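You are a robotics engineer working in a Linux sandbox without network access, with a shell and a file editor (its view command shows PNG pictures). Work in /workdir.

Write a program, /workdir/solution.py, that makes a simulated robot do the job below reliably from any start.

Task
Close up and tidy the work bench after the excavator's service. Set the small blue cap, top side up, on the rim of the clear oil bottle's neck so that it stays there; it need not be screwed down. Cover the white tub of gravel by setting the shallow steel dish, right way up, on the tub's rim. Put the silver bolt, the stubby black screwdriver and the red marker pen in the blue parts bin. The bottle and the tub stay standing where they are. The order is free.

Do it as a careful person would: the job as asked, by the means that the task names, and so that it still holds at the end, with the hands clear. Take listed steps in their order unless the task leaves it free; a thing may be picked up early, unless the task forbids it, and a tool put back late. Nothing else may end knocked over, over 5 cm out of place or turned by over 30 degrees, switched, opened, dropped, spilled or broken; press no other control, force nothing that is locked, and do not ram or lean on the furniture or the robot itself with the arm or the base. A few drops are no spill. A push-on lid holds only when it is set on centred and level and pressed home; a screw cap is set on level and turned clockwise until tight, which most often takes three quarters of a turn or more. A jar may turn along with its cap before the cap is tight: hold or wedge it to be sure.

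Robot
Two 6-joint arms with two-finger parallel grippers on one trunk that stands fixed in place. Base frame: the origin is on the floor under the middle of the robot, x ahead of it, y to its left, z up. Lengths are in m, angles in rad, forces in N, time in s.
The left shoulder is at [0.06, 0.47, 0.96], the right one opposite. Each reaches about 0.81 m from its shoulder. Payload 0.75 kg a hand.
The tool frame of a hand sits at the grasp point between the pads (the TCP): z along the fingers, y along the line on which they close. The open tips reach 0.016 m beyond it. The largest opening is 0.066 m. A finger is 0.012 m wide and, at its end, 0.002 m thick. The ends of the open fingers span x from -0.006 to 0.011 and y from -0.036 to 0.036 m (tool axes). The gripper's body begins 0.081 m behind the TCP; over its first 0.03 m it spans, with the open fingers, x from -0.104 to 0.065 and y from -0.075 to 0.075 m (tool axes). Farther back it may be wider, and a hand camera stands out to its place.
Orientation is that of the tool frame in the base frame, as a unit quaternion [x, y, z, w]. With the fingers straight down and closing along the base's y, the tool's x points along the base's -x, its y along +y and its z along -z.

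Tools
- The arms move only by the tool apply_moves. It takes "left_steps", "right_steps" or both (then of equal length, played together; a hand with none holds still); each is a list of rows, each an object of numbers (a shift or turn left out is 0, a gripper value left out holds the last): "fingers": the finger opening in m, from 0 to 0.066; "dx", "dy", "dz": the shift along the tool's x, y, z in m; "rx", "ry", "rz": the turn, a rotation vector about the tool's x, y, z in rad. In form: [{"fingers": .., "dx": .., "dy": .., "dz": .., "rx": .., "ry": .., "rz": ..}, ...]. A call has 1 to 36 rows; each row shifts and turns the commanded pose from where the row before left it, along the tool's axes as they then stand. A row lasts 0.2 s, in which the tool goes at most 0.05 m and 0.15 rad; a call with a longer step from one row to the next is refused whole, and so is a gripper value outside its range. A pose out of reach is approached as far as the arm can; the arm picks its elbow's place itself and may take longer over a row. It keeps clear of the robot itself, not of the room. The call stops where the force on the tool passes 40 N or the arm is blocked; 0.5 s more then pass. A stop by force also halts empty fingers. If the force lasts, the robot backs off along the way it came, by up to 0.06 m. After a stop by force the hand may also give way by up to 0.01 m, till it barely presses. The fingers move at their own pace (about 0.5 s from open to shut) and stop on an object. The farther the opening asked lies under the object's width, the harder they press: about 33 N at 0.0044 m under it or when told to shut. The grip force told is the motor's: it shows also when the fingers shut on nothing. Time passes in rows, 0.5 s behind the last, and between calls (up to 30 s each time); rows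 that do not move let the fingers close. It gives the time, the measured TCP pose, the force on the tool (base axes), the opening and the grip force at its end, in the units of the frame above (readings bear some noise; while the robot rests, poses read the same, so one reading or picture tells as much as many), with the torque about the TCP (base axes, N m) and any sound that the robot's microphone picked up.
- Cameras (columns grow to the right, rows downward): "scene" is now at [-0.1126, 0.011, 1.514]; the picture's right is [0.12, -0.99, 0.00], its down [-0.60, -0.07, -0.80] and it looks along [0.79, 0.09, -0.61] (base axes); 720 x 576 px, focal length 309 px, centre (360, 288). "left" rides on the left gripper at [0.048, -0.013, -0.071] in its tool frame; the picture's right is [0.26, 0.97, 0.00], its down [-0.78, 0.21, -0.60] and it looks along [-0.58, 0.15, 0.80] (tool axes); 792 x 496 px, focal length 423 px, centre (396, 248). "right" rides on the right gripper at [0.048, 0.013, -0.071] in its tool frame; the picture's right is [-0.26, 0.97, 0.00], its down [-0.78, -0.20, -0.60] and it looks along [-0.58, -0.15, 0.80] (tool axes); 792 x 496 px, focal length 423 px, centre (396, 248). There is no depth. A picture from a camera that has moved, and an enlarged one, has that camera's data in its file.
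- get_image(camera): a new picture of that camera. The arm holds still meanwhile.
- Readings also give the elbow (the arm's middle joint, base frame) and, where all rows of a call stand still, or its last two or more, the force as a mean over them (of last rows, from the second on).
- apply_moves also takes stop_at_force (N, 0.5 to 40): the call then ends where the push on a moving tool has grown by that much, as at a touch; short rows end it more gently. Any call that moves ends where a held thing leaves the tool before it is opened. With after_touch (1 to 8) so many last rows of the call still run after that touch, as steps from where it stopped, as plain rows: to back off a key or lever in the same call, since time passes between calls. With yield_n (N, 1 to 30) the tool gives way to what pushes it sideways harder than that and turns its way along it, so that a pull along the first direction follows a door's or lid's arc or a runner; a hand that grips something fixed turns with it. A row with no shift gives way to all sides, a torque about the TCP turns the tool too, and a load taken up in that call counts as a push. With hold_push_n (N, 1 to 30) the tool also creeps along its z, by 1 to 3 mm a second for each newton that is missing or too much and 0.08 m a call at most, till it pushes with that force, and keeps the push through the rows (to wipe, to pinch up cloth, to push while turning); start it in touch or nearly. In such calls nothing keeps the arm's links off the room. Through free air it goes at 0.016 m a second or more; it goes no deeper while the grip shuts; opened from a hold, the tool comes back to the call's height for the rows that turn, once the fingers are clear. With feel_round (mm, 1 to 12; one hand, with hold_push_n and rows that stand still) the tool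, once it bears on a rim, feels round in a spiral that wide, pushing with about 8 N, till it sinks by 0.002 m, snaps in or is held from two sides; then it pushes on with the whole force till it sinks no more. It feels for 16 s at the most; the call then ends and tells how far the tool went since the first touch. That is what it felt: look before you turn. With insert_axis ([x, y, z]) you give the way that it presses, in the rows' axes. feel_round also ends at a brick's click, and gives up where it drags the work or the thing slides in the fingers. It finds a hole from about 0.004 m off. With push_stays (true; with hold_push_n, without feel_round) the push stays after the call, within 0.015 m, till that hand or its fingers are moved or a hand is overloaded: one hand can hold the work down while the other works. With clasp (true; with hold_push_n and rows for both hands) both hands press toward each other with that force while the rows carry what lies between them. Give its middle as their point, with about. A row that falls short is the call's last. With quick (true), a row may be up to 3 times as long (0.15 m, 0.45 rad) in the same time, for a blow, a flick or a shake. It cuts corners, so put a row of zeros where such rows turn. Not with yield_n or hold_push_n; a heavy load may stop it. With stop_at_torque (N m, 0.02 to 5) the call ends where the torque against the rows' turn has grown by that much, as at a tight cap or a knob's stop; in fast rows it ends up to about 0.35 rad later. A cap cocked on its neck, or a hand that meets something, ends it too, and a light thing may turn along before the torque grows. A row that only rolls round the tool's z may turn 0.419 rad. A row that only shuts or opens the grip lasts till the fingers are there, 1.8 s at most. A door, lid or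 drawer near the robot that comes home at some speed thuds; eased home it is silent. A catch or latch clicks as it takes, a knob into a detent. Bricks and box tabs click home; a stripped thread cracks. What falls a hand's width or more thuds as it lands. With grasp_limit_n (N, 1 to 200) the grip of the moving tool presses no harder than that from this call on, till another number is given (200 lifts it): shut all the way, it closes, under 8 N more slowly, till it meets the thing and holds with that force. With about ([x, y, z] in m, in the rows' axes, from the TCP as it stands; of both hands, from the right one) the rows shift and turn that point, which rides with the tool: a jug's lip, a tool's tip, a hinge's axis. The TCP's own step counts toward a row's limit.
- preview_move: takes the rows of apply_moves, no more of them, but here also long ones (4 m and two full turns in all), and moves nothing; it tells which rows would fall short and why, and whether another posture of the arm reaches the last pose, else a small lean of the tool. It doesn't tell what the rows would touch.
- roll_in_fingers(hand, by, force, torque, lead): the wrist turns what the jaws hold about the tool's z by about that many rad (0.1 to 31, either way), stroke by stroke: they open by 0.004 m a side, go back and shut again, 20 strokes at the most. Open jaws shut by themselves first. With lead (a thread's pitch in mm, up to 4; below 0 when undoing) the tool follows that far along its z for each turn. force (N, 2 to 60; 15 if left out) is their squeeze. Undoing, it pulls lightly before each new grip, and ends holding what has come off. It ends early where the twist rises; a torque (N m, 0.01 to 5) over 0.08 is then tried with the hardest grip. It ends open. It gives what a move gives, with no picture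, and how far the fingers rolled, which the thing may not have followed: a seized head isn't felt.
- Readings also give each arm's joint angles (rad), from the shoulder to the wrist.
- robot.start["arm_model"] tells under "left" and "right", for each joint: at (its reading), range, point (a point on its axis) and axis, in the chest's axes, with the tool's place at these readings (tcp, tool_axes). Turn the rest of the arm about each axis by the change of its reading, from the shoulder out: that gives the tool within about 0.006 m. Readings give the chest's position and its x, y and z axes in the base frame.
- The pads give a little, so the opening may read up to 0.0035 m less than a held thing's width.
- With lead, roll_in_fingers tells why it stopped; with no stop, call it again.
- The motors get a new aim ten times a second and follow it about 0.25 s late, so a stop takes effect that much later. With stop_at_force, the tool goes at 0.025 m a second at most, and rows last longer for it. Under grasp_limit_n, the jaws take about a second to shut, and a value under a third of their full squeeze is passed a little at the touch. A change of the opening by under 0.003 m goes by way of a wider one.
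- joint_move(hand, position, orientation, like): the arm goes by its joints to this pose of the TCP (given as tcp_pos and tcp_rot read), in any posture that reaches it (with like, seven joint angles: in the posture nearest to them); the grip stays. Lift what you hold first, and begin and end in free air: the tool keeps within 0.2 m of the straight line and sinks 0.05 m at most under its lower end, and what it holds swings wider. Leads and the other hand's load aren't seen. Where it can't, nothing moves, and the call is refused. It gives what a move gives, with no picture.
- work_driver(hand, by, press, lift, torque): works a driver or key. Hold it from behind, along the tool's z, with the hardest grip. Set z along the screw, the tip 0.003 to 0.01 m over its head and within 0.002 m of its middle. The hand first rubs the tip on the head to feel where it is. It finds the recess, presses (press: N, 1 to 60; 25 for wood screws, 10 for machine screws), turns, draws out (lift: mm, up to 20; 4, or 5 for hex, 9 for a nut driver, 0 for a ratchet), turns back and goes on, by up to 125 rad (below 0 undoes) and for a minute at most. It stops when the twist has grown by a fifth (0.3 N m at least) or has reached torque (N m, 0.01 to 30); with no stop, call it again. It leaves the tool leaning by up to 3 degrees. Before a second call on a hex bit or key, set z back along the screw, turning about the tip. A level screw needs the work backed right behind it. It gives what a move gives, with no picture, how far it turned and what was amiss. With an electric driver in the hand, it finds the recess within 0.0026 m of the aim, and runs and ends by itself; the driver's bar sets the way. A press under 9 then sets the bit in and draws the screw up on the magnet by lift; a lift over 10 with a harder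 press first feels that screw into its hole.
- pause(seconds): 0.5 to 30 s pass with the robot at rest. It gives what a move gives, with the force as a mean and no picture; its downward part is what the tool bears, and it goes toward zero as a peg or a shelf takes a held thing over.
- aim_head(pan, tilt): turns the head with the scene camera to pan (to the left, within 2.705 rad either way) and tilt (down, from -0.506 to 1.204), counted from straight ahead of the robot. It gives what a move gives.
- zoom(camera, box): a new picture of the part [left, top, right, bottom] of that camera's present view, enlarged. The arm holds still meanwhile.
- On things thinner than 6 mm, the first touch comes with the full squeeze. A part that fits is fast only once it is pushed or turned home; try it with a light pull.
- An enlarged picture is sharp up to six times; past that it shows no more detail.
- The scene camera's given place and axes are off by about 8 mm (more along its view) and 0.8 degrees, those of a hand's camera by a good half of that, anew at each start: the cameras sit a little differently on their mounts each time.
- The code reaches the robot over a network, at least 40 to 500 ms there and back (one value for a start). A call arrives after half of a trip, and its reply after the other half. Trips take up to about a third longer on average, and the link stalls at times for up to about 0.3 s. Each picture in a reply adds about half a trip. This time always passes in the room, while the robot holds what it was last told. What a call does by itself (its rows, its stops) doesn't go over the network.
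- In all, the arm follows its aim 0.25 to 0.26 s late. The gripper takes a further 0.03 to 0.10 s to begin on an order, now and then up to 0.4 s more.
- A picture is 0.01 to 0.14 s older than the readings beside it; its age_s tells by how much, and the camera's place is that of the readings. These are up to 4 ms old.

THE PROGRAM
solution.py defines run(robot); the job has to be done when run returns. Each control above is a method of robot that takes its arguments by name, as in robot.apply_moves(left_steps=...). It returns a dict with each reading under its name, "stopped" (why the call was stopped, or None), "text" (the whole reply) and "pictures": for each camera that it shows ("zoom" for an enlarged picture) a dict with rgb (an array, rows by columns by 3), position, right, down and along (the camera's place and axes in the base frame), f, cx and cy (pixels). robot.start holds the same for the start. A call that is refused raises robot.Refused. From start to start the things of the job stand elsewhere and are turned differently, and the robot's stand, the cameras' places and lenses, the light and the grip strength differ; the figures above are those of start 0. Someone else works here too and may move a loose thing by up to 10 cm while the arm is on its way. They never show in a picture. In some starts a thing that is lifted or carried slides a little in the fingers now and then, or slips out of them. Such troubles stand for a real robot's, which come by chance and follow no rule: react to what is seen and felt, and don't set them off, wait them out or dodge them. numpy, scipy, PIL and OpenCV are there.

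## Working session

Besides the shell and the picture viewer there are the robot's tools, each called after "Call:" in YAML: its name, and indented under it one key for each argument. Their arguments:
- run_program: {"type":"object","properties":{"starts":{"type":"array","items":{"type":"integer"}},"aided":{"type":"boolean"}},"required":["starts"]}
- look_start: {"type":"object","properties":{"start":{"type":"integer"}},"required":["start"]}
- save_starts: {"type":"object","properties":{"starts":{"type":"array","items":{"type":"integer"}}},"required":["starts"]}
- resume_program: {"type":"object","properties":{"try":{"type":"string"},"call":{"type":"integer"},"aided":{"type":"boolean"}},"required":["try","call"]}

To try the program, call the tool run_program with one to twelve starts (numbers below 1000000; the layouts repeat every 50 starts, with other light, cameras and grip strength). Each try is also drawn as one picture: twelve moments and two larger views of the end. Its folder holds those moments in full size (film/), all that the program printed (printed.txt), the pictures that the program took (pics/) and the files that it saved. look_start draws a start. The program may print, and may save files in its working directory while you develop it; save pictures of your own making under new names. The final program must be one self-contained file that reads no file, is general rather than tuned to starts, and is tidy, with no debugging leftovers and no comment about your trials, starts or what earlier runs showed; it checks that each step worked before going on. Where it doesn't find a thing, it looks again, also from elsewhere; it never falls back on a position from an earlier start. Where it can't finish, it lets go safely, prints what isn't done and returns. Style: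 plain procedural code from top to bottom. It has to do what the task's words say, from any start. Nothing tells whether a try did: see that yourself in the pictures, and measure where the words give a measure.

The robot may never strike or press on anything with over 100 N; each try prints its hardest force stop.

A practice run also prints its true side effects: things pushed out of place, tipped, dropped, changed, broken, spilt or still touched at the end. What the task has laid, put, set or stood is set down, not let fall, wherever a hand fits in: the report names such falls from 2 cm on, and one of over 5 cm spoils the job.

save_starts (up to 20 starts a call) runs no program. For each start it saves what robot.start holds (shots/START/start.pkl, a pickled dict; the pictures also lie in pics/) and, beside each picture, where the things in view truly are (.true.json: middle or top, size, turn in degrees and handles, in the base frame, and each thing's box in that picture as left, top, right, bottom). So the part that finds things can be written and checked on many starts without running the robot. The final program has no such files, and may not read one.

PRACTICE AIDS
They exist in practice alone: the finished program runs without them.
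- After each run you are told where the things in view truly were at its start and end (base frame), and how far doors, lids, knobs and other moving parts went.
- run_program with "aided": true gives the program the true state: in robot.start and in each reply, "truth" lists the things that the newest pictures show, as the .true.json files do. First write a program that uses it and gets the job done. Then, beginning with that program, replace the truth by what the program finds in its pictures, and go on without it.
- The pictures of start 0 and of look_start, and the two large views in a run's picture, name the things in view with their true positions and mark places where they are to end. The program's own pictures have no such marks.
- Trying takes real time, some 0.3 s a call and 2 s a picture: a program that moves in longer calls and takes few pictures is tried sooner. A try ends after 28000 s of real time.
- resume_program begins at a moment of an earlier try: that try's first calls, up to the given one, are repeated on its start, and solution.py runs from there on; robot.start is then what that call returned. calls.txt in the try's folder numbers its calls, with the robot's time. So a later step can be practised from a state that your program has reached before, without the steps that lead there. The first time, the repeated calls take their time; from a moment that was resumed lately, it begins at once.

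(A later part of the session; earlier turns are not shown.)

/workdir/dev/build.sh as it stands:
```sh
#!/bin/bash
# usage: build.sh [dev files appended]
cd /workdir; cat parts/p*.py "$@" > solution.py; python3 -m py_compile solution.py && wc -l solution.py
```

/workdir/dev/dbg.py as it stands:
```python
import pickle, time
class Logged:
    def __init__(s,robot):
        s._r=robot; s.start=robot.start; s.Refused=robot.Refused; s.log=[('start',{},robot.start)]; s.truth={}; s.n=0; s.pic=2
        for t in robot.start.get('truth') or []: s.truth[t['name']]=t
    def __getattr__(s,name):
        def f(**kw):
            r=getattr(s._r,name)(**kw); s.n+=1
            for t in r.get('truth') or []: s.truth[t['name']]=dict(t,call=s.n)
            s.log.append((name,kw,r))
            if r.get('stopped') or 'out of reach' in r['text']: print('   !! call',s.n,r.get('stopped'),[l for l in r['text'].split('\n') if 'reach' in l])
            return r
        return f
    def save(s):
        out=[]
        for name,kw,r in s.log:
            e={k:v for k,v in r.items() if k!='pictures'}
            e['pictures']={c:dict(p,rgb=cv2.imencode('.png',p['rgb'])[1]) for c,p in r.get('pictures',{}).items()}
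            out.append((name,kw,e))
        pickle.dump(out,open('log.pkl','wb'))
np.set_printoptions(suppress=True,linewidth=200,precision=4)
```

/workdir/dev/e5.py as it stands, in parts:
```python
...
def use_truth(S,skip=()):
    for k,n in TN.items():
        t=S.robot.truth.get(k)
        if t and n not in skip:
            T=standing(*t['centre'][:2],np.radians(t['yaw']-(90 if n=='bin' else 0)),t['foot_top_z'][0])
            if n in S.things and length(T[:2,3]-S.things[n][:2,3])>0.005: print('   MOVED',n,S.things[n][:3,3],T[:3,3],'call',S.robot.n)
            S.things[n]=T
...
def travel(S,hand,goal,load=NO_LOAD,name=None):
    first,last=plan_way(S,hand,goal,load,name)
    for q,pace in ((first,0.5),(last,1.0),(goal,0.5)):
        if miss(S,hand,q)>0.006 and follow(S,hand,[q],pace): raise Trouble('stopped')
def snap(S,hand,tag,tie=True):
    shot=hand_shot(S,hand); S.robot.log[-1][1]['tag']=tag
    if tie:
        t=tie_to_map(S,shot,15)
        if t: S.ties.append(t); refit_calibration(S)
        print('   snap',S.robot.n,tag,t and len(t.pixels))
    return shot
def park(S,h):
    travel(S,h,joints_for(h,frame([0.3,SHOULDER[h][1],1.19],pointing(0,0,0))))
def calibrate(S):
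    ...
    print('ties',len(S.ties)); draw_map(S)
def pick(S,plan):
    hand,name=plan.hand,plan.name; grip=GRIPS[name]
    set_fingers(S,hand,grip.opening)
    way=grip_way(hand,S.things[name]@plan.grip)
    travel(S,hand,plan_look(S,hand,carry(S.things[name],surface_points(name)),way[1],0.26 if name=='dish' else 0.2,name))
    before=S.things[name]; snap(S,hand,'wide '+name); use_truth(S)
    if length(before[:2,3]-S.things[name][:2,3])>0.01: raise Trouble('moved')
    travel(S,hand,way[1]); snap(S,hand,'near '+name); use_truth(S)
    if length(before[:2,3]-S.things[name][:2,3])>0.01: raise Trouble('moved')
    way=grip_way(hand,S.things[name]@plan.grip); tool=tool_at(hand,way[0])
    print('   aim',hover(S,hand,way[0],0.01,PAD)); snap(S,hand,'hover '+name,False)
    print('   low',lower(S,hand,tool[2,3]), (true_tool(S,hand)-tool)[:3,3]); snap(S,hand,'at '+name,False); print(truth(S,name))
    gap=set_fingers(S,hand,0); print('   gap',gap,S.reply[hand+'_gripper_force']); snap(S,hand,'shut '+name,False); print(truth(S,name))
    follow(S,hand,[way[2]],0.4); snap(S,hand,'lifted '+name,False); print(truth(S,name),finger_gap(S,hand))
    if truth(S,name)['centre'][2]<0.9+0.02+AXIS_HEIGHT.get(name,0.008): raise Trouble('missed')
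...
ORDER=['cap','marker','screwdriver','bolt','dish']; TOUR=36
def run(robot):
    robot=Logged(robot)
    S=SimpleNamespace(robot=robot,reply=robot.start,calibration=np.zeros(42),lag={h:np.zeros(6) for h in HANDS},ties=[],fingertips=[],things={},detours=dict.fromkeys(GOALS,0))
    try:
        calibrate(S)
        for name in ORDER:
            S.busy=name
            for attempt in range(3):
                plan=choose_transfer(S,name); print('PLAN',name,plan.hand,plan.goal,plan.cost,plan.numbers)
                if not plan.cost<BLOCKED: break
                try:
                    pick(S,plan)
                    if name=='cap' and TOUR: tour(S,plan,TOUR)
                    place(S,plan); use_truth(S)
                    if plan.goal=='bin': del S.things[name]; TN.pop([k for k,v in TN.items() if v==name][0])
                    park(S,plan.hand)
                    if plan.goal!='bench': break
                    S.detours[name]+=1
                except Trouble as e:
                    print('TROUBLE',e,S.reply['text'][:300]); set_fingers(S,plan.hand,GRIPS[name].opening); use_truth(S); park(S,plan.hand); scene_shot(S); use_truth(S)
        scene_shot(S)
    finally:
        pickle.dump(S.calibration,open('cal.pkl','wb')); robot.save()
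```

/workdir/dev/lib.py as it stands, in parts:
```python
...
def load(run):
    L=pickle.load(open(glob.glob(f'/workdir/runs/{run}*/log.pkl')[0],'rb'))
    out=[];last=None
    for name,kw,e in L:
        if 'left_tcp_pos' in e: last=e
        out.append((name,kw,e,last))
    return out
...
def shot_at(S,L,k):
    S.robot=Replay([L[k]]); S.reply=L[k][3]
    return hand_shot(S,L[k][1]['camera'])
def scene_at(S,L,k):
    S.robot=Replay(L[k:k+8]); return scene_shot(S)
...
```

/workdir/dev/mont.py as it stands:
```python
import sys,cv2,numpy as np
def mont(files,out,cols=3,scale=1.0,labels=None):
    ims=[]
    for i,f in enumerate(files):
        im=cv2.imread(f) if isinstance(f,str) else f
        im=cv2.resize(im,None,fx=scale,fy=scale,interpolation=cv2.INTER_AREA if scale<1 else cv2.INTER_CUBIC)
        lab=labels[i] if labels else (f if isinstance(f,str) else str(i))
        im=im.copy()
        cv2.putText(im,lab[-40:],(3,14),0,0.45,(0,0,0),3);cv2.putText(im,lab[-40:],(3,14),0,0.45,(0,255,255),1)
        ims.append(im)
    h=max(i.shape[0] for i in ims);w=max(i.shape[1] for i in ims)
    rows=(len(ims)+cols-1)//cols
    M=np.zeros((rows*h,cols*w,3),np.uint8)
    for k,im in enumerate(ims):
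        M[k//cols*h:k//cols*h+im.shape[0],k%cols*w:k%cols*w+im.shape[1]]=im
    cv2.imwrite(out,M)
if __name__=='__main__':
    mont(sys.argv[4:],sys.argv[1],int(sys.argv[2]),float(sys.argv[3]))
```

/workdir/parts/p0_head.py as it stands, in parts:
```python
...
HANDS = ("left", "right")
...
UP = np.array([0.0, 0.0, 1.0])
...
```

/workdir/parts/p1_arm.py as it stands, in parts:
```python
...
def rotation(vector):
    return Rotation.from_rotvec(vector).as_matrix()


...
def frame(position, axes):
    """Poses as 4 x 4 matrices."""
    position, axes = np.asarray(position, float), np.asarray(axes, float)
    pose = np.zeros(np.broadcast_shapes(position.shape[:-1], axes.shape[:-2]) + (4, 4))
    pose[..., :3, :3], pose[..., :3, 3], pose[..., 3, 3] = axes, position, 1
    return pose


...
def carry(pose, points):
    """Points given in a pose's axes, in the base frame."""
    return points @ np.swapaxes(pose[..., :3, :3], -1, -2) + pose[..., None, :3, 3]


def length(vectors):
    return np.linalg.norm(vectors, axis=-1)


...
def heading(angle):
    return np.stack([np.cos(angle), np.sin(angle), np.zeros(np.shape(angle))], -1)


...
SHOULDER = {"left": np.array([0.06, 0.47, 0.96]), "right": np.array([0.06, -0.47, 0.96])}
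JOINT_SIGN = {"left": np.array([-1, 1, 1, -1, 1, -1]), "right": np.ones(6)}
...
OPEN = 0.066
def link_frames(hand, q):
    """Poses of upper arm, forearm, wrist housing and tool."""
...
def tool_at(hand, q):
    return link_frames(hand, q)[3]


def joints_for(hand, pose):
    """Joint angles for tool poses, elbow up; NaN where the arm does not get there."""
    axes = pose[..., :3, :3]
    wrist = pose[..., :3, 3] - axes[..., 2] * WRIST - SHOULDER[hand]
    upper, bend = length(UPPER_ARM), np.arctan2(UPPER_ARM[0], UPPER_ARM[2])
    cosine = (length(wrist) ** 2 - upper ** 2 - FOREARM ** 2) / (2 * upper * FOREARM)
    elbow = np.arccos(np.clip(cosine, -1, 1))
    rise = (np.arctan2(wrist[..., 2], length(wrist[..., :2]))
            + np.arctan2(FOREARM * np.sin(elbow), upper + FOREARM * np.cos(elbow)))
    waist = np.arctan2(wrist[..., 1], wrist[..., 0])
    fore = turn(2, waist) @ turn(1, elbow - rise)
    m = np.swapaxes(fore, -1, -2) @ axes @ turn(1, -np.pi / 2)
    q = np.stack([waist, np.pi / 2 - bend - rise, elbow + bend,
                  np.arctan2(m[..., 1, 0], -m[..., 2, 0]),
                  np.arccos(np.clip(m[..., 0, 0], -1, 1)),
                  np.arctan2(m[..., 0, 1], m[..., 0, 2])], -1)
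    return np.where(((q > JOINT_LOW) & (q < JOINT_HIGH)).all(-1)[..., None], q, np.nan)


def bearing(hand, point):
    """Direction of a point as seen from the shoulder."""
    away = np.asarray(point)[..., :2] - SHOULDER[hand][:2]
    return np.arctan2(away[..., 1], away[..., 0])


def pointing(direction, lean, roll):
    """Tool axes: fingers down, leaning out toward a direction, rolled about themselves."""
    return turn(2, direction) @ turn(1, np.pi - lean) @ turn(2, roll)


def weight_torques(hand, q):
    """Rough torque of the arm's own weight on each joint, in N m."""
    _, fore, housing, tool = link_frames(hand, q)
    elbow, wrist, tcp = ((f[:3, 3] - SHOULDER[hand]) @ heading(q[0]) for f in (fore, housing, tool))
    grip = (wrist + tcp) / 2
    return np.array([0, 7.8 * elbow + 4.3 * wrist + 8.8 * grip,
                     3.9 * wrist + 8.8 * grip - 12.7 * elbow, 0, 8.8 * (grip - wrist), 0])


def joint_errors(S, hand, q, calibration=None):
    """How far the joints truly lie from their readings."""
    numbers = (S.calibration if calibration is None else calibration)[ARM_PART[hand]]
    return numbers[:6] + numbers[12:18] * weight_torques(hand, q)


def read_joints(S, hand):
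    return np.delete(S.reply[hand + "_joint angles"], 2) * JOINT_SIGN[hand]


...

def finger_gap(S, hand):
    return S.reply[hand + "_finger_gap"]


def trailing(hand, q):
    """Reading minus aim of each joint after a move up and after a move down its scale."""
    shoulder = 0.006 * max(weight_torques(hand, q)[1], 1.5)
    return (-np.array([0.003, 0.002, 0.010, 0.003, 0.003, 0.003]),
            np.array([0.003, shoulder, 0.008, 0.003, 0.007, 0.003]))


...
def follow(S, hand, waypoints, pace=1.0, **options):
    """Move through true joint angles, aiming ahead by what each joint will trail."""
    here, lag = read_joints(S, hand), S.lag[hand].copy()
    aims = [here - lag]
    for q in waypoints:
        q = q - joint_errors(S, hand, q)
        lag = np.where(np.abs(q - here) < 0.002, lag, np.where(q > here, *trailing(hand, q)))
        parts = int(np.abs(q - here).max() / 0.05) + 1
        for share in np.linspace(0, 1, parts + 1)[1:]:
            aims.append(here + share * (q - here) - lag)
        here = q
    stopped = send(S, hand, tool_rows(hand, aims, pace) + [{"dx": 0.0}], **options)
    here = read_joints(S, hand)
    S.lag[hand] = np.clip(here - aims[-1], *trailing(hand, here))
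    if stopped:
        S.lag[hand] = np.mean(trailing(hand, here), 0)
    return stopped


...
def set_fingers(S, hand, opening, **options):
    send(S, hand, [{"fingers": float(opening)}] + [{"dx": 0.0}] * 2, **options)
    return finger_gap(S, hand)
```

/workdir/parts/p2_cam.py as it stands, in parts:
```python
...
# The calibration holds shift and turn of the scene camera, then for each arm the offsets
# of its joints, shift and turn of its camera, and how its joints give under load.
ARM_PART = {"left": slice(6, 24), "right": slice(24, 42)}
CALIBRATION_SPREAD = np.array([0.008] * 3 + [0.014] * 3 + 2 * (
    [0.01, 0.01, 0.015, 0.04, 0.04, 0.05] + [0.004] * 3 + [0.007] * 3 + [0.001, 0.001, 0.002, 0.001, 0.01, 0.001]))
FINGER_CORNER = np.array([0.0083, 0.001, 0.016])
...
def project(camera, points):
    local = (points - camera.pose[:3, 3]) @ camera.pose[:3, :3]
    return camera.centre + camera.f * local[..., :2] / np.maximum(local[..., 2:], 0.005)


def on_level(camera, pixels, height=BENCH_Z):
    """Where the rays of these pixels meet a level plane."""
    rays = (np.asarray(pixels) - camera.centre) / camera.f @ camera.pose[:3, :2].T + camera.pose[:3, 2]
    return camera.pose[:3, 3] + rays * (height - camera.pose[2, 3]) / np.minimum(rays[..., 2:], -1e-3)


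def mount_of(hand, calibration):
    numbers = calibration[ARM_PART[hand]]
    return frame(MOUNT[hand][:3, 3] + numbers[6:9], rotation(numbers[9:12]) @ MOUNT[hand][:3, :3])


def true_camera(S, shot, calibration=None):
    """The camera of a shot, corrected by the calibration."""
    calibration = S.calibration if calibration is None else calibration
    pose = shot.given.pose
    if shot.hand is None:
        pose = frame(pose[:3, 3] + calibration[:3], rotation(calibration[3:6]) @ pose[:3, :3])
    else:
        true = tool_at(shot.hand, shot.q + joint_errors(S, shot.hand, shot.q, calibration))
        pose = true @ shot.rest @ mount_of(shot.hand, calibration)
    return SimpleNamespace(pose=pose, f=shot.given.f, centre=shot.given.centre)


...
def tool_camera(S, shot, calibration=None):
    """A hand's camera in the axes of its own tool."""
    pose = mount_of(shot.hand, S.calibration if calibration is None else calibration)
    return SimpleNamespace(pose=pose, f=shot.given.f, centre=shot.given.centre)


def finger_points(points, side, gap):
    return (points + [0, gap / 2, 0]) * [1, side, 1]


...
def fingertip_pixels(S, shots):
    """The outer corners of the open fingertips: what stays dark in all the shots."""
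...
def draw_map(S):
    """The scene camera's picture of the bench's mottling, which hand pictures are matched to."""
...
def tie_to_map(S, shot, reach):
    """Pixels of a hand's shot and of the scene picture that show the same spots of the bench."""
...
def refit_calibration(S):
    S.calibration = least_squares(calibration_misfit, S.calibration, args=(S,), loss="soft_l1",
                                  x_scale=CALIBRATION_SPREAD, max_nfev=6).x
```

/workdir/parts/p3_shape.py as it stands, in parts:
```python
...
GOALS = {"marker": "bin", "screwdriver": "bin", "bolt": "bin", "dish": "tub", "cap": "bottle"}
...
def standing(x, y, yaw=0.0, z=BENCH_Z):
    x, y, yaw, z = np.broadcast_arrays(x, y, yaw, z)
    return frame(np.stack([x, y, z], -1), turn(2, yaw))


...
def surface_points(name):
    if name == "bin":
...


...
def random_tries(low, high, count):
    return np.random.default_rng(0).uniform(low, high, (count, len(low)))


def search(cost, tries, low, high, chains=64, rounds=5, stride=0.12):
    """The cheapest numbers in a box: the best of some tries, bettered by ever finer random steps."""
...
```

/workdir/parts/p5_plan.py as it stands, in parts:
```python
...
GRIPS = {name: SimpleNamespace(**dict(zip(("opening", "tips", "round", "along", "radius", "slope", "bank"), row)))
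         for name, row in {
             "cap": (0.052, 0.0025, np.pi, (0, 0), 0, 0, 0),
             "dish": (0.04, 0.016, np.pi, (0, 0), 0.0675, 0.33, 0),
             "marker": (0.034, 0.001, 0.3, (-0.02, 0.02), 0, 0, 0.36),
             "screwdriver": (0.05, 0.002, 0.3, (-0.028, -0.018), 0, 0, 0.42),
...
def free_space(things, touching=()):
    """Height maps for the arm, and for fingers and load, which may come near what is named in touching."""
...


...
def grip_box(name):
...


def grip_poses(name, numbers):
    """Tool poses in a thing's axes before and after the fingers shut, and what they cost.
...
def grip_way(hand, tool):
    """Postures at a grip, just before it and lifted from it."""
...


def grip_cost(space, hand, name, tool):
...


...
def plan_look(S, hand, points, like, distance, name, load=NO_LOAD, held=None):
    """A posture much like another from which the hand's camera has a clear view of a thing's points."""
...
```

```bash
cd /workdir && cat > /tmp/v2.py <<'E'
exec(open('/workdir/dev/lib.py').read())
L=load('007')
S=SimpleNamespace(calibration=pickle.load(open('runs/007_start3/cal.pkl','rb')))
h='right'; Q=[];C=[];D=[];TL=[];prev=None; d=np.zeros(6); P=[]
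for k in range(46,142):
    if L[k][0]!='apply_moves': continue
    S.reply=L[k][2]; q=read_joints(S,h)
    if prev is not None: d=np.where(np.abs(q-prev)>0.004,np.sign(q-prev),d)
    prev=q
    t=[t for t in L[k][2]['truth'] if t['name']=='lid']
    if t: Q.append(q);C.append(t[0]['centre']);D.append(d);TL.append((t[0]['yaw'],t[0]['tilt'])); P.append(np.array(S.reply[h+'_tcp_pos'])-tool_at(h,q)[:3,3])
Q,C,D,TL=map(np.array,(Q,C,D,TL)); print(len(Q),np.std(P,0)*1000,np.mean(P,0)*1000)
W=np.array([weight_torques(h,q) for q in Q])
def grav(q):
    # torque of gravity about each joint axis for a unit mass at points
    up,fo,ho,to=link_frames(h,q)
    axes=[UP,up[:3,1],fo[:3,1],fo[:3,0],ho[:3,1],to[:3,2]]; pts=[SHOULDER[h],SHOULDER[h],fo[:3,3],ho[:3,3],ho[:3,3],to[:3,3]]
    com=carry(to,np.array([[0.0,0,-0.11]]))[0]
    return np.array([np.cross(com-p,-UP*8.8)@a for a,p in zip(axes,pts)])
G=np.array([grav(q) for q in Q]); W2=W.copy(); W2[:,3:]=G[:,3:]
def model(x,opts):
    e=x[3:9]+0*Q
    if 'c' in opts: e=e+x[9:15]*W
    if 'g' in opts: e=e+x[9:15]*W2
    if 'b' in opts: e=e+x[15:21]*D
    if 's' in opts: e=e+x[21:27]*(Q-Q.mean(0))
    if 'p' in opts: e=e+x[27:33]*np.sign(W2)
    T=tool_at(h,Q+e); p=carry(T,x[None,:3])[:,0]
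    if 'B' in opts: p=(p-SHOULDER[h])@rotation(x[36:39]).T+SHOULDER[h]+x[33:36]
    if 'h' in opts: 
        e=x[39:45]*np.sin(Q)+x[45:51]*np.cos(Q); p=p+carry(tool_at(h,Q+e),x[None,:3])[:,0]-carry(tool_at(h,Q),x[None,:3])[:,0]
    return p
for opts in ('','c','g','gb','gs','gp','gB','gh','gbs','gbsB','gbsBph'):
    r=least_squares(lambda x:np.r_[(model(x,opts)-C).ravel()*1000,x*10],np.zeros(51))
    res=(model(r.x,opts)-C)*1000
    print(opts.ljust(7),'rms',res.std(0).round(2),'max',np.abs(res).max().round(1),'hold',(r.x[:3]*1000).round(1),'off',(r.x[3:9]*1000).round(1),'c',(r.x[9:15]*1000).round(1),'b',(r.x[15:21]*1000).round(1) if 'b' in opts else '','s',(r.x[21:27]*1000).round(1) if 's' in opts else '', (r.x[27:39]*1000).round(1) if 'p' in opts or 'B' in opts else '')
print(S.calibration[:6]*1000,S.calibration[24:]*1000)
E
python3 /tmp/v2.py
```

```text
57 [0.2523 0.3267 0.3955] [-0.4564 -0.1507  0.2423]
        rms [0.7  1.71 1.01] max 3.6 hold [ 6.2  0.4 12. ] off [  2.5   4.1  -8.3 -15.5  18.9   0. ] c [0. 0. 0. 0. 0. 0.] b  s  
c       rms [0.75 1.74 0.68] max 3.3 hold [ 6.2  0.5 12.5] off [  2.6   4.8 -36.8 -15.7  17.9  -0. ] c [-0.  -0.2  7.1 -0.   5.   0. ] b  s  
g       rms [0.65 1.75 0.69] max 3.5 hold [ 6.2  0.6 11.1] off [  2.6  10.1 -36.8 -15.7  20.1  -0. ] c [ -0.   -0.6   7.1 -18.8  -5.5   0. ] b  s  
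gb      rms [0.51 1.31 0.64] max 3.4 hold [ 6.3  0.3 10.7] off [  2.9   9.8 -37.9 -17.5  17.   -0. ] c [ -0.   -0.6   7.9 -15.6  -6.7   0. ] b [-3.2 -0.1 -0.6 -1.  -0.2 -4.8] s  
gs      rms [0.57 0.49 0.6 ] max 1.7 hold [ 6.2  0.3 11.7] off [  3.9  16.9 -41.4 -17.2  25.2  -0. ] c [  0.   -1.5   7.1 -11.9  -5.9  -0. ] b  s [-11.3   5.2   0.4  -8.9  -5.6 -14.7] 
gp      rms [0.68 1.7  0.69] max 3.5 hold [ 6.2  0.7 11.3] off [  2.9   4.7 -17.9 -15.8  21.5  -0. ] c [  0.   -0.5   6.9 -26.3   2.3   0. ] b  s  [  0.    4.7 -17.9   2.1  -3.7  -3.1   0.    0.    0.    0.    0.    0. ]
gB      rms [0.35 0.41 0.45] max 1.0 hold [6.2 0.2 9.3] off [  2.3  -3.5  -1.  -16.2  30.5   0. ] c [ 0.  -0.1 -0.3 -6.5 -3.6 -0. ] b  s  [ 0.   0.   0.   0.  -0.   0.   4.8  0.8 -0.9 -0.8  5.9  2.3]
gh      rms [0.49 0.51 0.55] max 1.8 hold [ 6.2  0.3 12.6] off [  8.6  -4.6 -22.6 -18.   10.6   1.9] c [  0.    2.6   3.5 -23.4  -1.9   0. ] b  s  
gbs     rms [0.55 0.48 0.6 ] max 1.8 hold [ 6.2  0.3 11.7] off [  3.9  15.4 -41.9 -17.2  25.2   0. ] c [  0.   -1.2   7.2 -12.   -5.1   0. ] b [ 0.1 -0.1 -0.5 -0.7 -0.2 -7.2] s [-11.5   3.8   1.   -7.8  -5.7  -9.9] 
gbsB    rms [0.34 0.36 0.43] max 1.0 hold [6.2 0.2 9.4] off [  2.3   5.9 -10.1 -16.7  28.    0. ] c [-0.  -1.3  1.7  4.9 -3.9 -0. ] b [-0.3 -0.1 -0.4 -0.3 -0.1 -9.6] s [-1.9  6.1  0.5  8.9  1.1  0.4] [ 0.  -0.   0.   0.   0.  -0.   3.9  0.5 -0.5 -0.4  5.5  2.3]
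gbsBph  rms [0.3  0.32 0.39] max 1.0 hold [6.2 0.2 9.8] off [  3.7  -5.2   0.5 -19.2  20.8   2. ] c [-0.   1.2 -0.8 -7.8 -4.   0. ] b [-0.4 -0.1 -0.2 -0.4  0.2 -9.3] s [18.3  6.  -7.6  9.1 38.   7.5] [ 0.  -5.2  0.5  0.  -0.5  0.4  3.9  0.7 -1.1 -0.6  6.   3.7]
[ -3.5012   1.5473  -3.818    5.187   -2.0441 -14.0179] [-10.02     4.038    0.6053 -14.6527  27.2184  32.8545   0.7393  -3.883   -5.7404   4.9734  -1.0257  -1.1036   0.      -0.2221  -1.3024   0.       0.0552   0.    ]
```

```bash
cd /workdir && cat > /tmp/v3.py <<'E'
exec(open('/workdir/dev/lib.py').read())
L=load('007')
S=SimpleNamespace(calibration=pickle.load(open('runs/007_start3/cal.pkl','rb')),fingertips=[])
k=[i for i,e in enumerate(L) if e[0]=='zoom'][0]
S.scene=scene_at(S,L,k); draw_map(S)
ks=[k for k,e in enumerate(L) if e[0]=='get_image' and (e[1].get('tag') is None or re.search('tour|wide|near',e[1]['tag']))]
shots=[shot_at(S,L,k) for k in ks]
for h in HANDS: S.fingertips.append(fingertip_pixels(S,[s for s in shots[:10] if s.hand==h]))
S.ties=[]
for k,s in zip(ks,shots):
    t=tie_to_map(S,s,8)
    if t: t.k=k; t.tag=L[k][1].get('tag'); S.ties.append(t); s.rgb=None; s.seen=None
print(len(ks),len(S.ties))
for f in S.fingertips: f.shot.rgb=None
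S.scene.rgb=S.scene.seen=None
h='right'; Q=[];C=[]
for k in range(46,142):
    if L[k][0]!='apply_moves': continue
    S.reply=L[k][2]; t=[t for t in L[k][2]['truth'] if t['name']=='lid']
    if t: Q.append(read_joints(S,h));C.append(t[0]['centre'])
pickle.dump((S.calibration,S.scene,S.ties,S.fingertips,np.array(Q),np.array(C)),open('/tmp/ties7.pkl','wb'))
E
python3 /tmp/v3.py; cat > /tmp/v4.py <<'E'
exec(open('/workdir/dev/lib.py').read())
cal,scene,ties,tips,Q,C=pickle.load(open('/tmp/ties7.pkl','rb'))
S=SimpleNamespace(calibration=cal,scene=scene,ties=ties,fingertips=tips)
def base(x,h,mode):
    if mode=='none': return np.eye(4)
    if mode=='trunk': b=x[42:48]; o=np.array([0,0,0.96])
    else: b=x[42:48] if h=='left' else x[48:54]; o=SHOULDER[h]
    return frame(o+b[:3],rotation(b[3:]))@frame(-o,np.eye(3))
def res(x,mode,ties):
    sc=true_camera(S,scene,x[:42]); out=[x[:42]/CALIBRATION_SPREAD,x[42:]/np.tile([.004]*3+[.006]*3,2)]
    B={h:base(x,h,mode) for h in HANDS}
    for t in ties:
        c=true_camera(S,t.shot,x[:42]); c.pose=B[t.shot.hand]@c.pose
        out.append((on_level(c,t.pixels)-on_level(sc,t.scene_pixels))[:,:2].ravel()/0.002)
    for f in tips:
        corners=np.array([finger_points(FINGER_CORNER,s,f.shot.gap) for s in (-1,1)])
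        out.append((project(tool_camera(S,f.shot,x[:42]),corners)-f.pixels).ravel())
    return np.concatenate(out)
for sel,nm in (([t for t in ties if t.tag is None],'first10'),([t for t in ties if t.tag!='tour'],'notour'),(ties,'all')):
  for mode in ('none','trunk','arm'):
    r=least_squares(res,np.r_[cal,np.zeros(12)],args=(mode,sel),loss='soft_l1',x_scale=np.r_[CALIBRATION_SPREAD,[.005]*12],max_nfev=12); x=r.x
    T=base(x,'right',mode)@tool_at('right',np.array([q+joint_errors(S,'right',q,x[:42]) for q in Q]))
    g=lambda y:(carry(standing(y[3],y[4],y[5],0)@T,y[None,:3])[:,0]-C)*1000
    y=least_squares(lambda y:g(y).ravel(),np.zeros(6)).x
    print(nm,len(sel),mode,'cost %.1f'%r.cost,'all-ties rms %.2f'%(2*np.sqrt(np.mean(res(x,mode,ties)[54:-8]**2))),'vs truth',np.sqrt((g(y)**2).mean(0)).round(2),'hold/gauge',(y*1000).round(1),'base',(x[42:]*1000).round(1))
    if nm=='all': print('    scene',(x[:6]*1000).round(1),'\n    L',(x[6:24]*1000).round(1),'\n    R',(x[24:42]*1000).round(1))
E
python3 /tmp/v4.py
```

```text
61 56
first10 10 none cost 30.4 all-ties rms 1.04 vs truth [0.47 0.95 0.76] hold/gauge [ 6.2 -0.1  9.4 -2.4 -0.3 12.5] base [0. 0. 0. 0. 0. 0. 0. 0. 0. 0. 0. 0.]
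first10 10 trunk cost 25.6 all-ties rms 0.76 vs truth [0.4  0.62 0.65] hold/gauge [ 6.2 -0.1  9.4 -2.3  0.1  9.6] base [ 0.8 -0.3 -0.  -0.6  6.5  1.7  0.   0.   0.   0.   0.   0. ]
first10 10 arm cost 25.1 all-ties rms 0.74 vs truth [0.51 0.61 0.6 ] hold/gauge [ 6.2 -0.1  9.6 -2.5  0.3  7.3] base [-1.8  0.3  0.2 -0.1  4.8 -2.   2.9 -0.4  0.8 -2.3  8.1 -0.9]
notour 22 none cost 53.3 all-ties rms 0.79 vs truth [0.46 0.93 0.63] hold/gauge [ 6.2 -0.  10.3 -2.7 -0.3 12.8] base [0. 0. 0. 0. 0. 0. 0. 0. 0. 0. 0. 0.]
notour 22 trunk cost 48.4 all-ties rms 0.65 vs truth [0.43 0.73 0.54] hold/gauge [ 6.2 -0.   9.7 -2.6  0.2 10.1] base [ 0.7 -0.2 -0.6  0.2  3.3  1.8  0.   0.   0.   0.   0.   0. ]
notour 22 arm cost 46.3 all-ties rms 0.65 vs truth [0.38 0.51 0.52] hold/gauge [ 6.2 -0.   9.7 -2.8 -0.   7.6] base [-1.9 -0.2 -1.  -0.3  2.3 -2.1  3.1  0.1 -0.9 -1.8  8.8 -1. ]
all 56 none cost 154.2 all-ties rms 0.54 vs truth [0.52 0.87 0.59] hold/gauge [ 6.2  0.  11.1 -2.4 -0.3 12.3] base [0. 0. 0. 0. 0. 0. 0. 0. 0. 0. 0. 0.]
    scene [ -3.8   1.5  -4.8   5.4  -3.4 -13.3] 
    L [-12.4   3.9  -4.    1.4 -38.8 -11.8  -4.4   4.6   5.8  -5.6  -2.5   0.4  -0.   -0.1   0.1   0.   -1.2   0. ] 
    R [ -8.8   3.8 -11.  -14.9  27.5  34.3   0.2  -3.6  -5.    6.1   0.2  -2.4   0.   -0.3   1.4   0.   -0.1   0. ]
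all 56 trunk cost 107.7 all-ties rms 0.44 vs truth [0.4  0.57 0.48] hold/gauge [ 6.2  0.  10.7 -2.6  0.  10.5] base [ 0.8 -0.1  0.1  0.1  4.8  1.7  0.   0.   0.   0.   0.   0. ]
    scene [ -3.3   0.5  -3.7   5.8  -1.8 -11. ] 
    L [-14.6  -2.1  -2.2   3.2 -39.9 -12.   -4.1   4.5   5.5  -6.1  -3.9  -0.4   0.    0.1   0.7   0.   -3.1  -0. ] 
    R [ -8.1  -3.1  -5.2 -15.4  28.1  33.1   0.4  -3.9  -5.3   5.1  -0.9  -1.3   0.   -0.    0.4  -0.    0.3  -0. ]
all 56 arm cost 100.2 all-ties rms 0.42 vs truth [0.39 0.53 0.47] hold/gauge [ 6.2  0.  10.7 -2.8 -0.   8.1] base [-1.8 -0.2 -0.8 -0.   1.8 -2.1  3.   0.1  0.  -0.6  6.1 -1. ]
    scene [-3.2  0.2 -3.8  5.6 -1.8 -8.5] 
    L [ -6.5   2.8  -7.4   1.8 -36.1 -11.6  -4.3   4.6   5.6  -5.8  -2.9   0.1  -0.   -0.1   0.5   0.   -2.4   0. ] 
    R [ -2.9  -4.8  -3.7 -15.4  28.   33.6   0.5  -4.   -5.2   5.1  -1.2  -1.8   0.    0.    0.2  -0.    0.5   0. ]
```

```bash
cd /workdir && cat > /tmp/v5.py <<'E'
exec(open('/tmp/v4.py').read().split('for sel,nm')[0])
def fit(ties,cal):
  global CALIBRATION_SPREAD
  keep=CALIBRATION_SPREAD.copy()
  for mode,comp in (('none',1),('trunk',1),('trunk',1e-3),('arm',1e-3)):
    CALIBRATION_SPREAD=keep.copy(); CALIBRATION_SPREAD[18:24]*=comp; CALIBRATION_SPREAD[36:42]*=comp
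    c=cal.copy(); c[18:24]*=comp; c[36:42]*=comp
    r=least_squares(res,np.r_[c,np.zeros(12)],args=(mode,ties),loss='soft_l1',x_scale=np.r_[CALIBRATION_SPREAD,[.005]*12],max_nfev=25); x=r.x
    print(mode,comp,'cost %.1f'%r.cost,'rms %.2f'%(2*np.sqrt(np.mean(res(x,mode,ties)[54:-8]**2))),(x[42:]*1000).round(1),(x[18:24]*1000).round(1),(x[36:42]*1000).round(1))
  CALIBRATION_SPREAD=keep
fit(ties,cal)
L=load('006'); S=SimpleNamespace(calibration=pickle.load(open('runs/006_start2/cal.pkl','rb')),fingertips=[])
k=[i for i,e in enumerate(L) if e[0]=='zoom'][0]
S.scene=scene=scene_at(S,L,k); draw_map(S)
shots=[shot_at(S,L,k) for k,e in enumerate(L) if e[0]=='get_image'][:12]
tips=[fingertip_pixels(S,[s for s in shots if s.hand==h]) for h in HANDS]
fit([t for t in (tie_to_map(S,s,8) for s in shots) if t],S.calibration)
E
python3 /tmp/v5.py
```

```text
none 1 cost 154.2 rms 0.54 [0. 0. 0. 0. 0. 0. 0. 0. 0. 0. 0. 0.] [-0.  -0.1  0.1  0.  -1.2  0. ] [ 0.  -0.3  1.4  0.  -0.1  0. ]
trunk 1 cost 107.7 rms 0.44 [ 0.8 -0.1  0.1  0.1  4.8  1.7  0.   0.   0.   0.   0.   0. ] [ 0.   0.1  0.7 -0.  -3.1  0. ] [ 0.  -0.   0.4  0.   0.3  0. ]
trunk 0.001 cost 112.1 rms 0.45 [ 0.7 -0.1  0.1  0.4  4.5  1.7  0.   0.   0.   0.   0.   0. ] [ 0.  0. -0. -0. -0. -0.] [ 0. -0.  0. -0.  0.  0.]
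arm 0.001 cost 101.4 rms 0.43 [-1.9 -0.2 -0.2 -0.8  0.8 -2.1  3.1  0.1 -0.1 -0.6  6.1 -1. ] [-0. -0. -0. -0. -0. -0.] [ 0.  0.  0.  0.  0. -0.]
none 1 cost 51.9 rms 0.55 [0. 0. 0. 0. 0. 0. 0. 0. 0. 0. 0. 0.] [-0.   0.9 -2.2  0.  -5.6 -0. ] [-0.  -0.6  5.5  0.  -2.8  0. ]
trunk 1 cost 39.0 rms 0.48 [-0.5 -1.6  0.8  6.8  6.6  2.3  0.   0.   0.   0.   0.   0. ] [ 0.   0.4 -0.8 -0.  -4.3  0. ] [ 0.   0.3  0.2  0.  -5.7 -0. ]
trunk 0.001 cost 40.5 rms 0.50 [-0.5 -1.6  1.1  7.3  5.5  2.3  0.   0.   0.   0.   0.   0. ] [-0.  0. -0.  0. -0.  0.] [-0. -0. -0.  0. -0.  0.]
arm 0.001 cost 28.8 rms 0.40 [-5.8 -0.8 -0.3  4.3  1.4 -3.4  4.3 -0.8  2.1  2.1 13.9 -2.2] [ 0. -0. -0. -0. -0.  0.] [-0.  0. -0.  0. -0.  0.]
```

```bash
cd /workdir && python3 - <<'E'
p='parts/p1_arm.py'; s=open(p).read()
s=s.replace('''def joints_for(hand, pose):
    """Joint angles for tool poses, elbow up; NaN where the arm does not get there."""
    axes''','''def solve_joints(hand, pose):
    """Joint angles for tool poses, elbow up."""
    axes''')
s=s.replace('''    q = np.stack([waist, np.pi / 2 - bend - rise, elbow + bend,
                  np.arctan2(m[..., 1, 0], -m[..., 2, 0]),
                  np.arccos(np.clip(m[..., 0, 0], -1, 1)),
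                  np.arctan2(m[..., 0, 1], m[..., 0, 2])], -1)
    return np.where''','''    return np.stack([waist, np.pi / 2 - bend - rise, elbow + bend,
                     np.arctan2(m[..., 1, 0], -m[..., 2, 0]),
                     np.arccos(np.clip(m[..., 0, 0], -1, 1)),
                     np.arctan2(m[..., 0, 1], m[..., 0, 2])], -1)


def joints_for(hand, pose):
    """Joint angles for tool poses; NaN where the arm does not get there."""
    q = solve_joints(hand, pose)
    return np.where''')
a=s.index('def weight_torques'); b=s.index('def finger_gap')
s=s[:a]+'''def arm_errors(hand, calibration):
    """How an arm's foot is displaced, and how far its joints lie from their readings."""
    numbers = calibration[ARM_PART[hand]]
    tilt = rotation(numbers[15:18])
    return frame(SHOULDER[hand] + numbers[12:15] - tilt @ SHOULDER[hand], tilt), numbers[:6]


def tool_for_reading(hand, reading, calibration):
    foot, offsets = arm_errors(hand, calibration)
    return foot @ tool_at(hand, reading + offsets)


def reading_for(S, hand, q):
    foot, offsets = arm_errors(hand, S.calibration)
    return solve_joints(hand, np.linalg.inv(foot) @ tool_at(hand, q)) - offsets


def read_joints(S, hand):
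    return np.delete(S.reply[hand + "_joint angles"], 2) * JOINT_SIGN[hand]


def true_tool(S, hand):
    return tool_for_reading(hand, read_joints(S, hand), S.calibration)


def true_joints(S, hand):
    """The posture in which a faultless arm would hold its tool as this one does."""
    return solve_joints(hand, true_tool(S, hand))


'''+s[b:]
s=s.replace('''    shoulder = 0.006 * max(weight_torques(hand, q)[1], 1.5)
''','''    reach = [(pose[:3, 3] - SHOULDER[hand]) @ heading(q[0]) for pose in link_frames(hand, q)]
    shoulder = max(np.dot(reach, [0, 0.047, 0.052, 0.026]), 0.009)
''')
s=s.replace("        q = q - joint_errors(S, hand, q)\n","        q = reading_for(S, hand, q)\n")
open(p,'w').write(s)
p='parts/p2_cam.py'; s=open(p).read()
s=s.replace("# of its joints, shift and turn of its camera, and how its joints give under load.","# of its joints, shift and turn of its camera, and shift and turn of its foot.")
s=s.replace('''[0.01, 0.01, 0.015, 0.04, 0.04, 0.05] + [0.004] * 3 + [0.007] * 3 + [0.001, 0.001, 0.002, 0.001, 0.01, 0.001]))''','''[0.01, 0.01, 0.015, 0.04, 0.04, 0.05] + [0.004] * 3 + [0.007] * 3 + [0.004, 0.003, 0.002, 0.006, 0.006, 0.001]))''')
s=s.replace('''        true = tool_at(shot.hand, shot.q + joint_errors(S, shot.hand, shot.q, calibration))
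        pose = true @ shot.rest @ mount_of(shot.hand, calibration)''','''        pose = tool_for_reading(shot.hand, shot.q, calibration) @ shot.rest @ mount_of(shot.hand, calibration)''')
open(p,'w').write(s)
E
cat > /tmp/v4.py <<'E'
exec(open('/workdir/dev/lib.py').read())
import time
cal,scene,ties,tips,Q,C=pickle.load(open('/tmp/ties7.pkl','rb'))
S=SimpleNamespace(calibration=np.zeros(42),scene=scene,ties=ties[:10],fingertips=tips)
for tt in (ties[:10],[t for t in ties if t.tag!='tour'],ties):
    S.ties=tt
    for k in range(2): t0=time.time(); refit_calibration(S)
    T=tool_for_reading('right',Q,S.calibration)
    g=lambda y:(carry(standing(y[3],y[4],y[5],0)@T,y[None,:3])[:,0]-C)*1000
    y=least_squares(lambda y:g(y).ravel(),np.zeros(6)).x
    print(len(tt),np.sqrt((g(y)**2).mean(0)).round(2),(y*1000).round(1),time.time()-t0)
print((S.calibration*1000).round(1))
pickle.dump(S.calibration,open('runs/007_start3/cal2.pkl','wb'))
E
python3 /tmp/v4.py
```

```text
10 [0.57 0.51 0.5 ] [ 6.1 -0.1  9.3 -1.4 -0.   7. ] 0.3956611156463623
22 [0.36 0.47 0.49] [ 6.2  0.  10.2 -2.9  0.1  7.7] 0.2903633117675781
56 [0.38 0.52 0.47] [ 6.2  0.  10.6 -2.9 -0.   7.6] 0.7039854526519775
[ -3.1   0.1  -3.9   5.6  -1.8  -8.1  -8.    2.9  -3.4   1.8 -38.4 -12.1  -4.4   4.6   5.9  -5.7  -2.6   0.5  -2.1  -0.1  -0.2  -0.8   0.8  -0.1  -3.4  -4.8  -3.2 -15.4  28.2  33.    0.6  -4.   -5.3
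   5.   -1.3  -1.3   3.4   0.1  -0.1  -0.6   6.1  -0. ]
```

```bash
cd /workdir && df -h . | tail -1; du -sh runs/007_start3; python3 - <<'E'
s=open('/workdir/dev/e5.py').read()
s=s[:s.index('def pick(')]+'''
def run(robot):
    robot=Logged(robot)
    S=SimpleNamespace(robot=robot,reply=robot.start,calibration=np.zeros(42),lag={h:np.zeros(6) for h in HANDS},ties=[],fingertips=[],things={},detours=dict.fromkeys(GOALS,0))
    try:
        calibrate(S)
        for hand,names in (('left',('marker','bin','screwdriver','bolt','dish')),('right',('cap','bottle','tub','dish','bolt'))):
            for name in names:
                S.busy=name; use_truth(S)
                if name not in S.things: continue
                p=S.things[name][:3,3]
                if length(p[:2]-SHOULDER[hand][:2])>0.72: continue
                if name in GOALS:
                    low,high=grip_box(name); space=free_space(S.things,('bench',name))
                    n,c=search(lambda n:grip_poses(name,n)[2]+grip_cost(space,hand,name,S.things[name]@grip_poses(name,n)[0]),random_tries(low,high,1500),low,high,4)
                    if not c<10: continue
                    like=grip_way(hand,S.things[name]@grip_poses(name,n[None])[0][0])[1]
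                    set_fingers(S,hand,GRIPS[name].opening); pts=surface_points(name)
                else:
                    like=solve_joints(hand,frame(p*[1,1,0]+[0,0,1.15],pointing(bearing(hand,p),0.4,0))); set_fingers(S,hand,OPEN)
                    pts=surface_points(name); pts=pts[pts[:,2]>pts[:,2].max()-0.03]
                travel(S,hand,plan_look(S,hand,carry(S.things[name],pts),like,{'bin':0.3,'dish':0.26}.get(name,0.2),name))
                snap(S,hand,'wide '+name); before=S.things[name]; use_truth(S)
                if name in GOALS and length(before[:2,3]-S.things[name][:2,3])<0.005:
                    travel(S,hand,like); snap(S,hand,'near '+name); use_truth(S)
            set_fingers(S,hand,OPEN); park(S,hand)
    finally:
        pickle.dump(S.calibration,open('cal.pkl','wb')); robot.save()
'''
open('/workdir/dev/e7.py','w').write(s)
E
dev/build.sh dev/dbg.py dev/e7.py
```

```text
/dev/vda        252G  2.0G   80G   3% /
119M	runs/007_start3
982 solution.py
```

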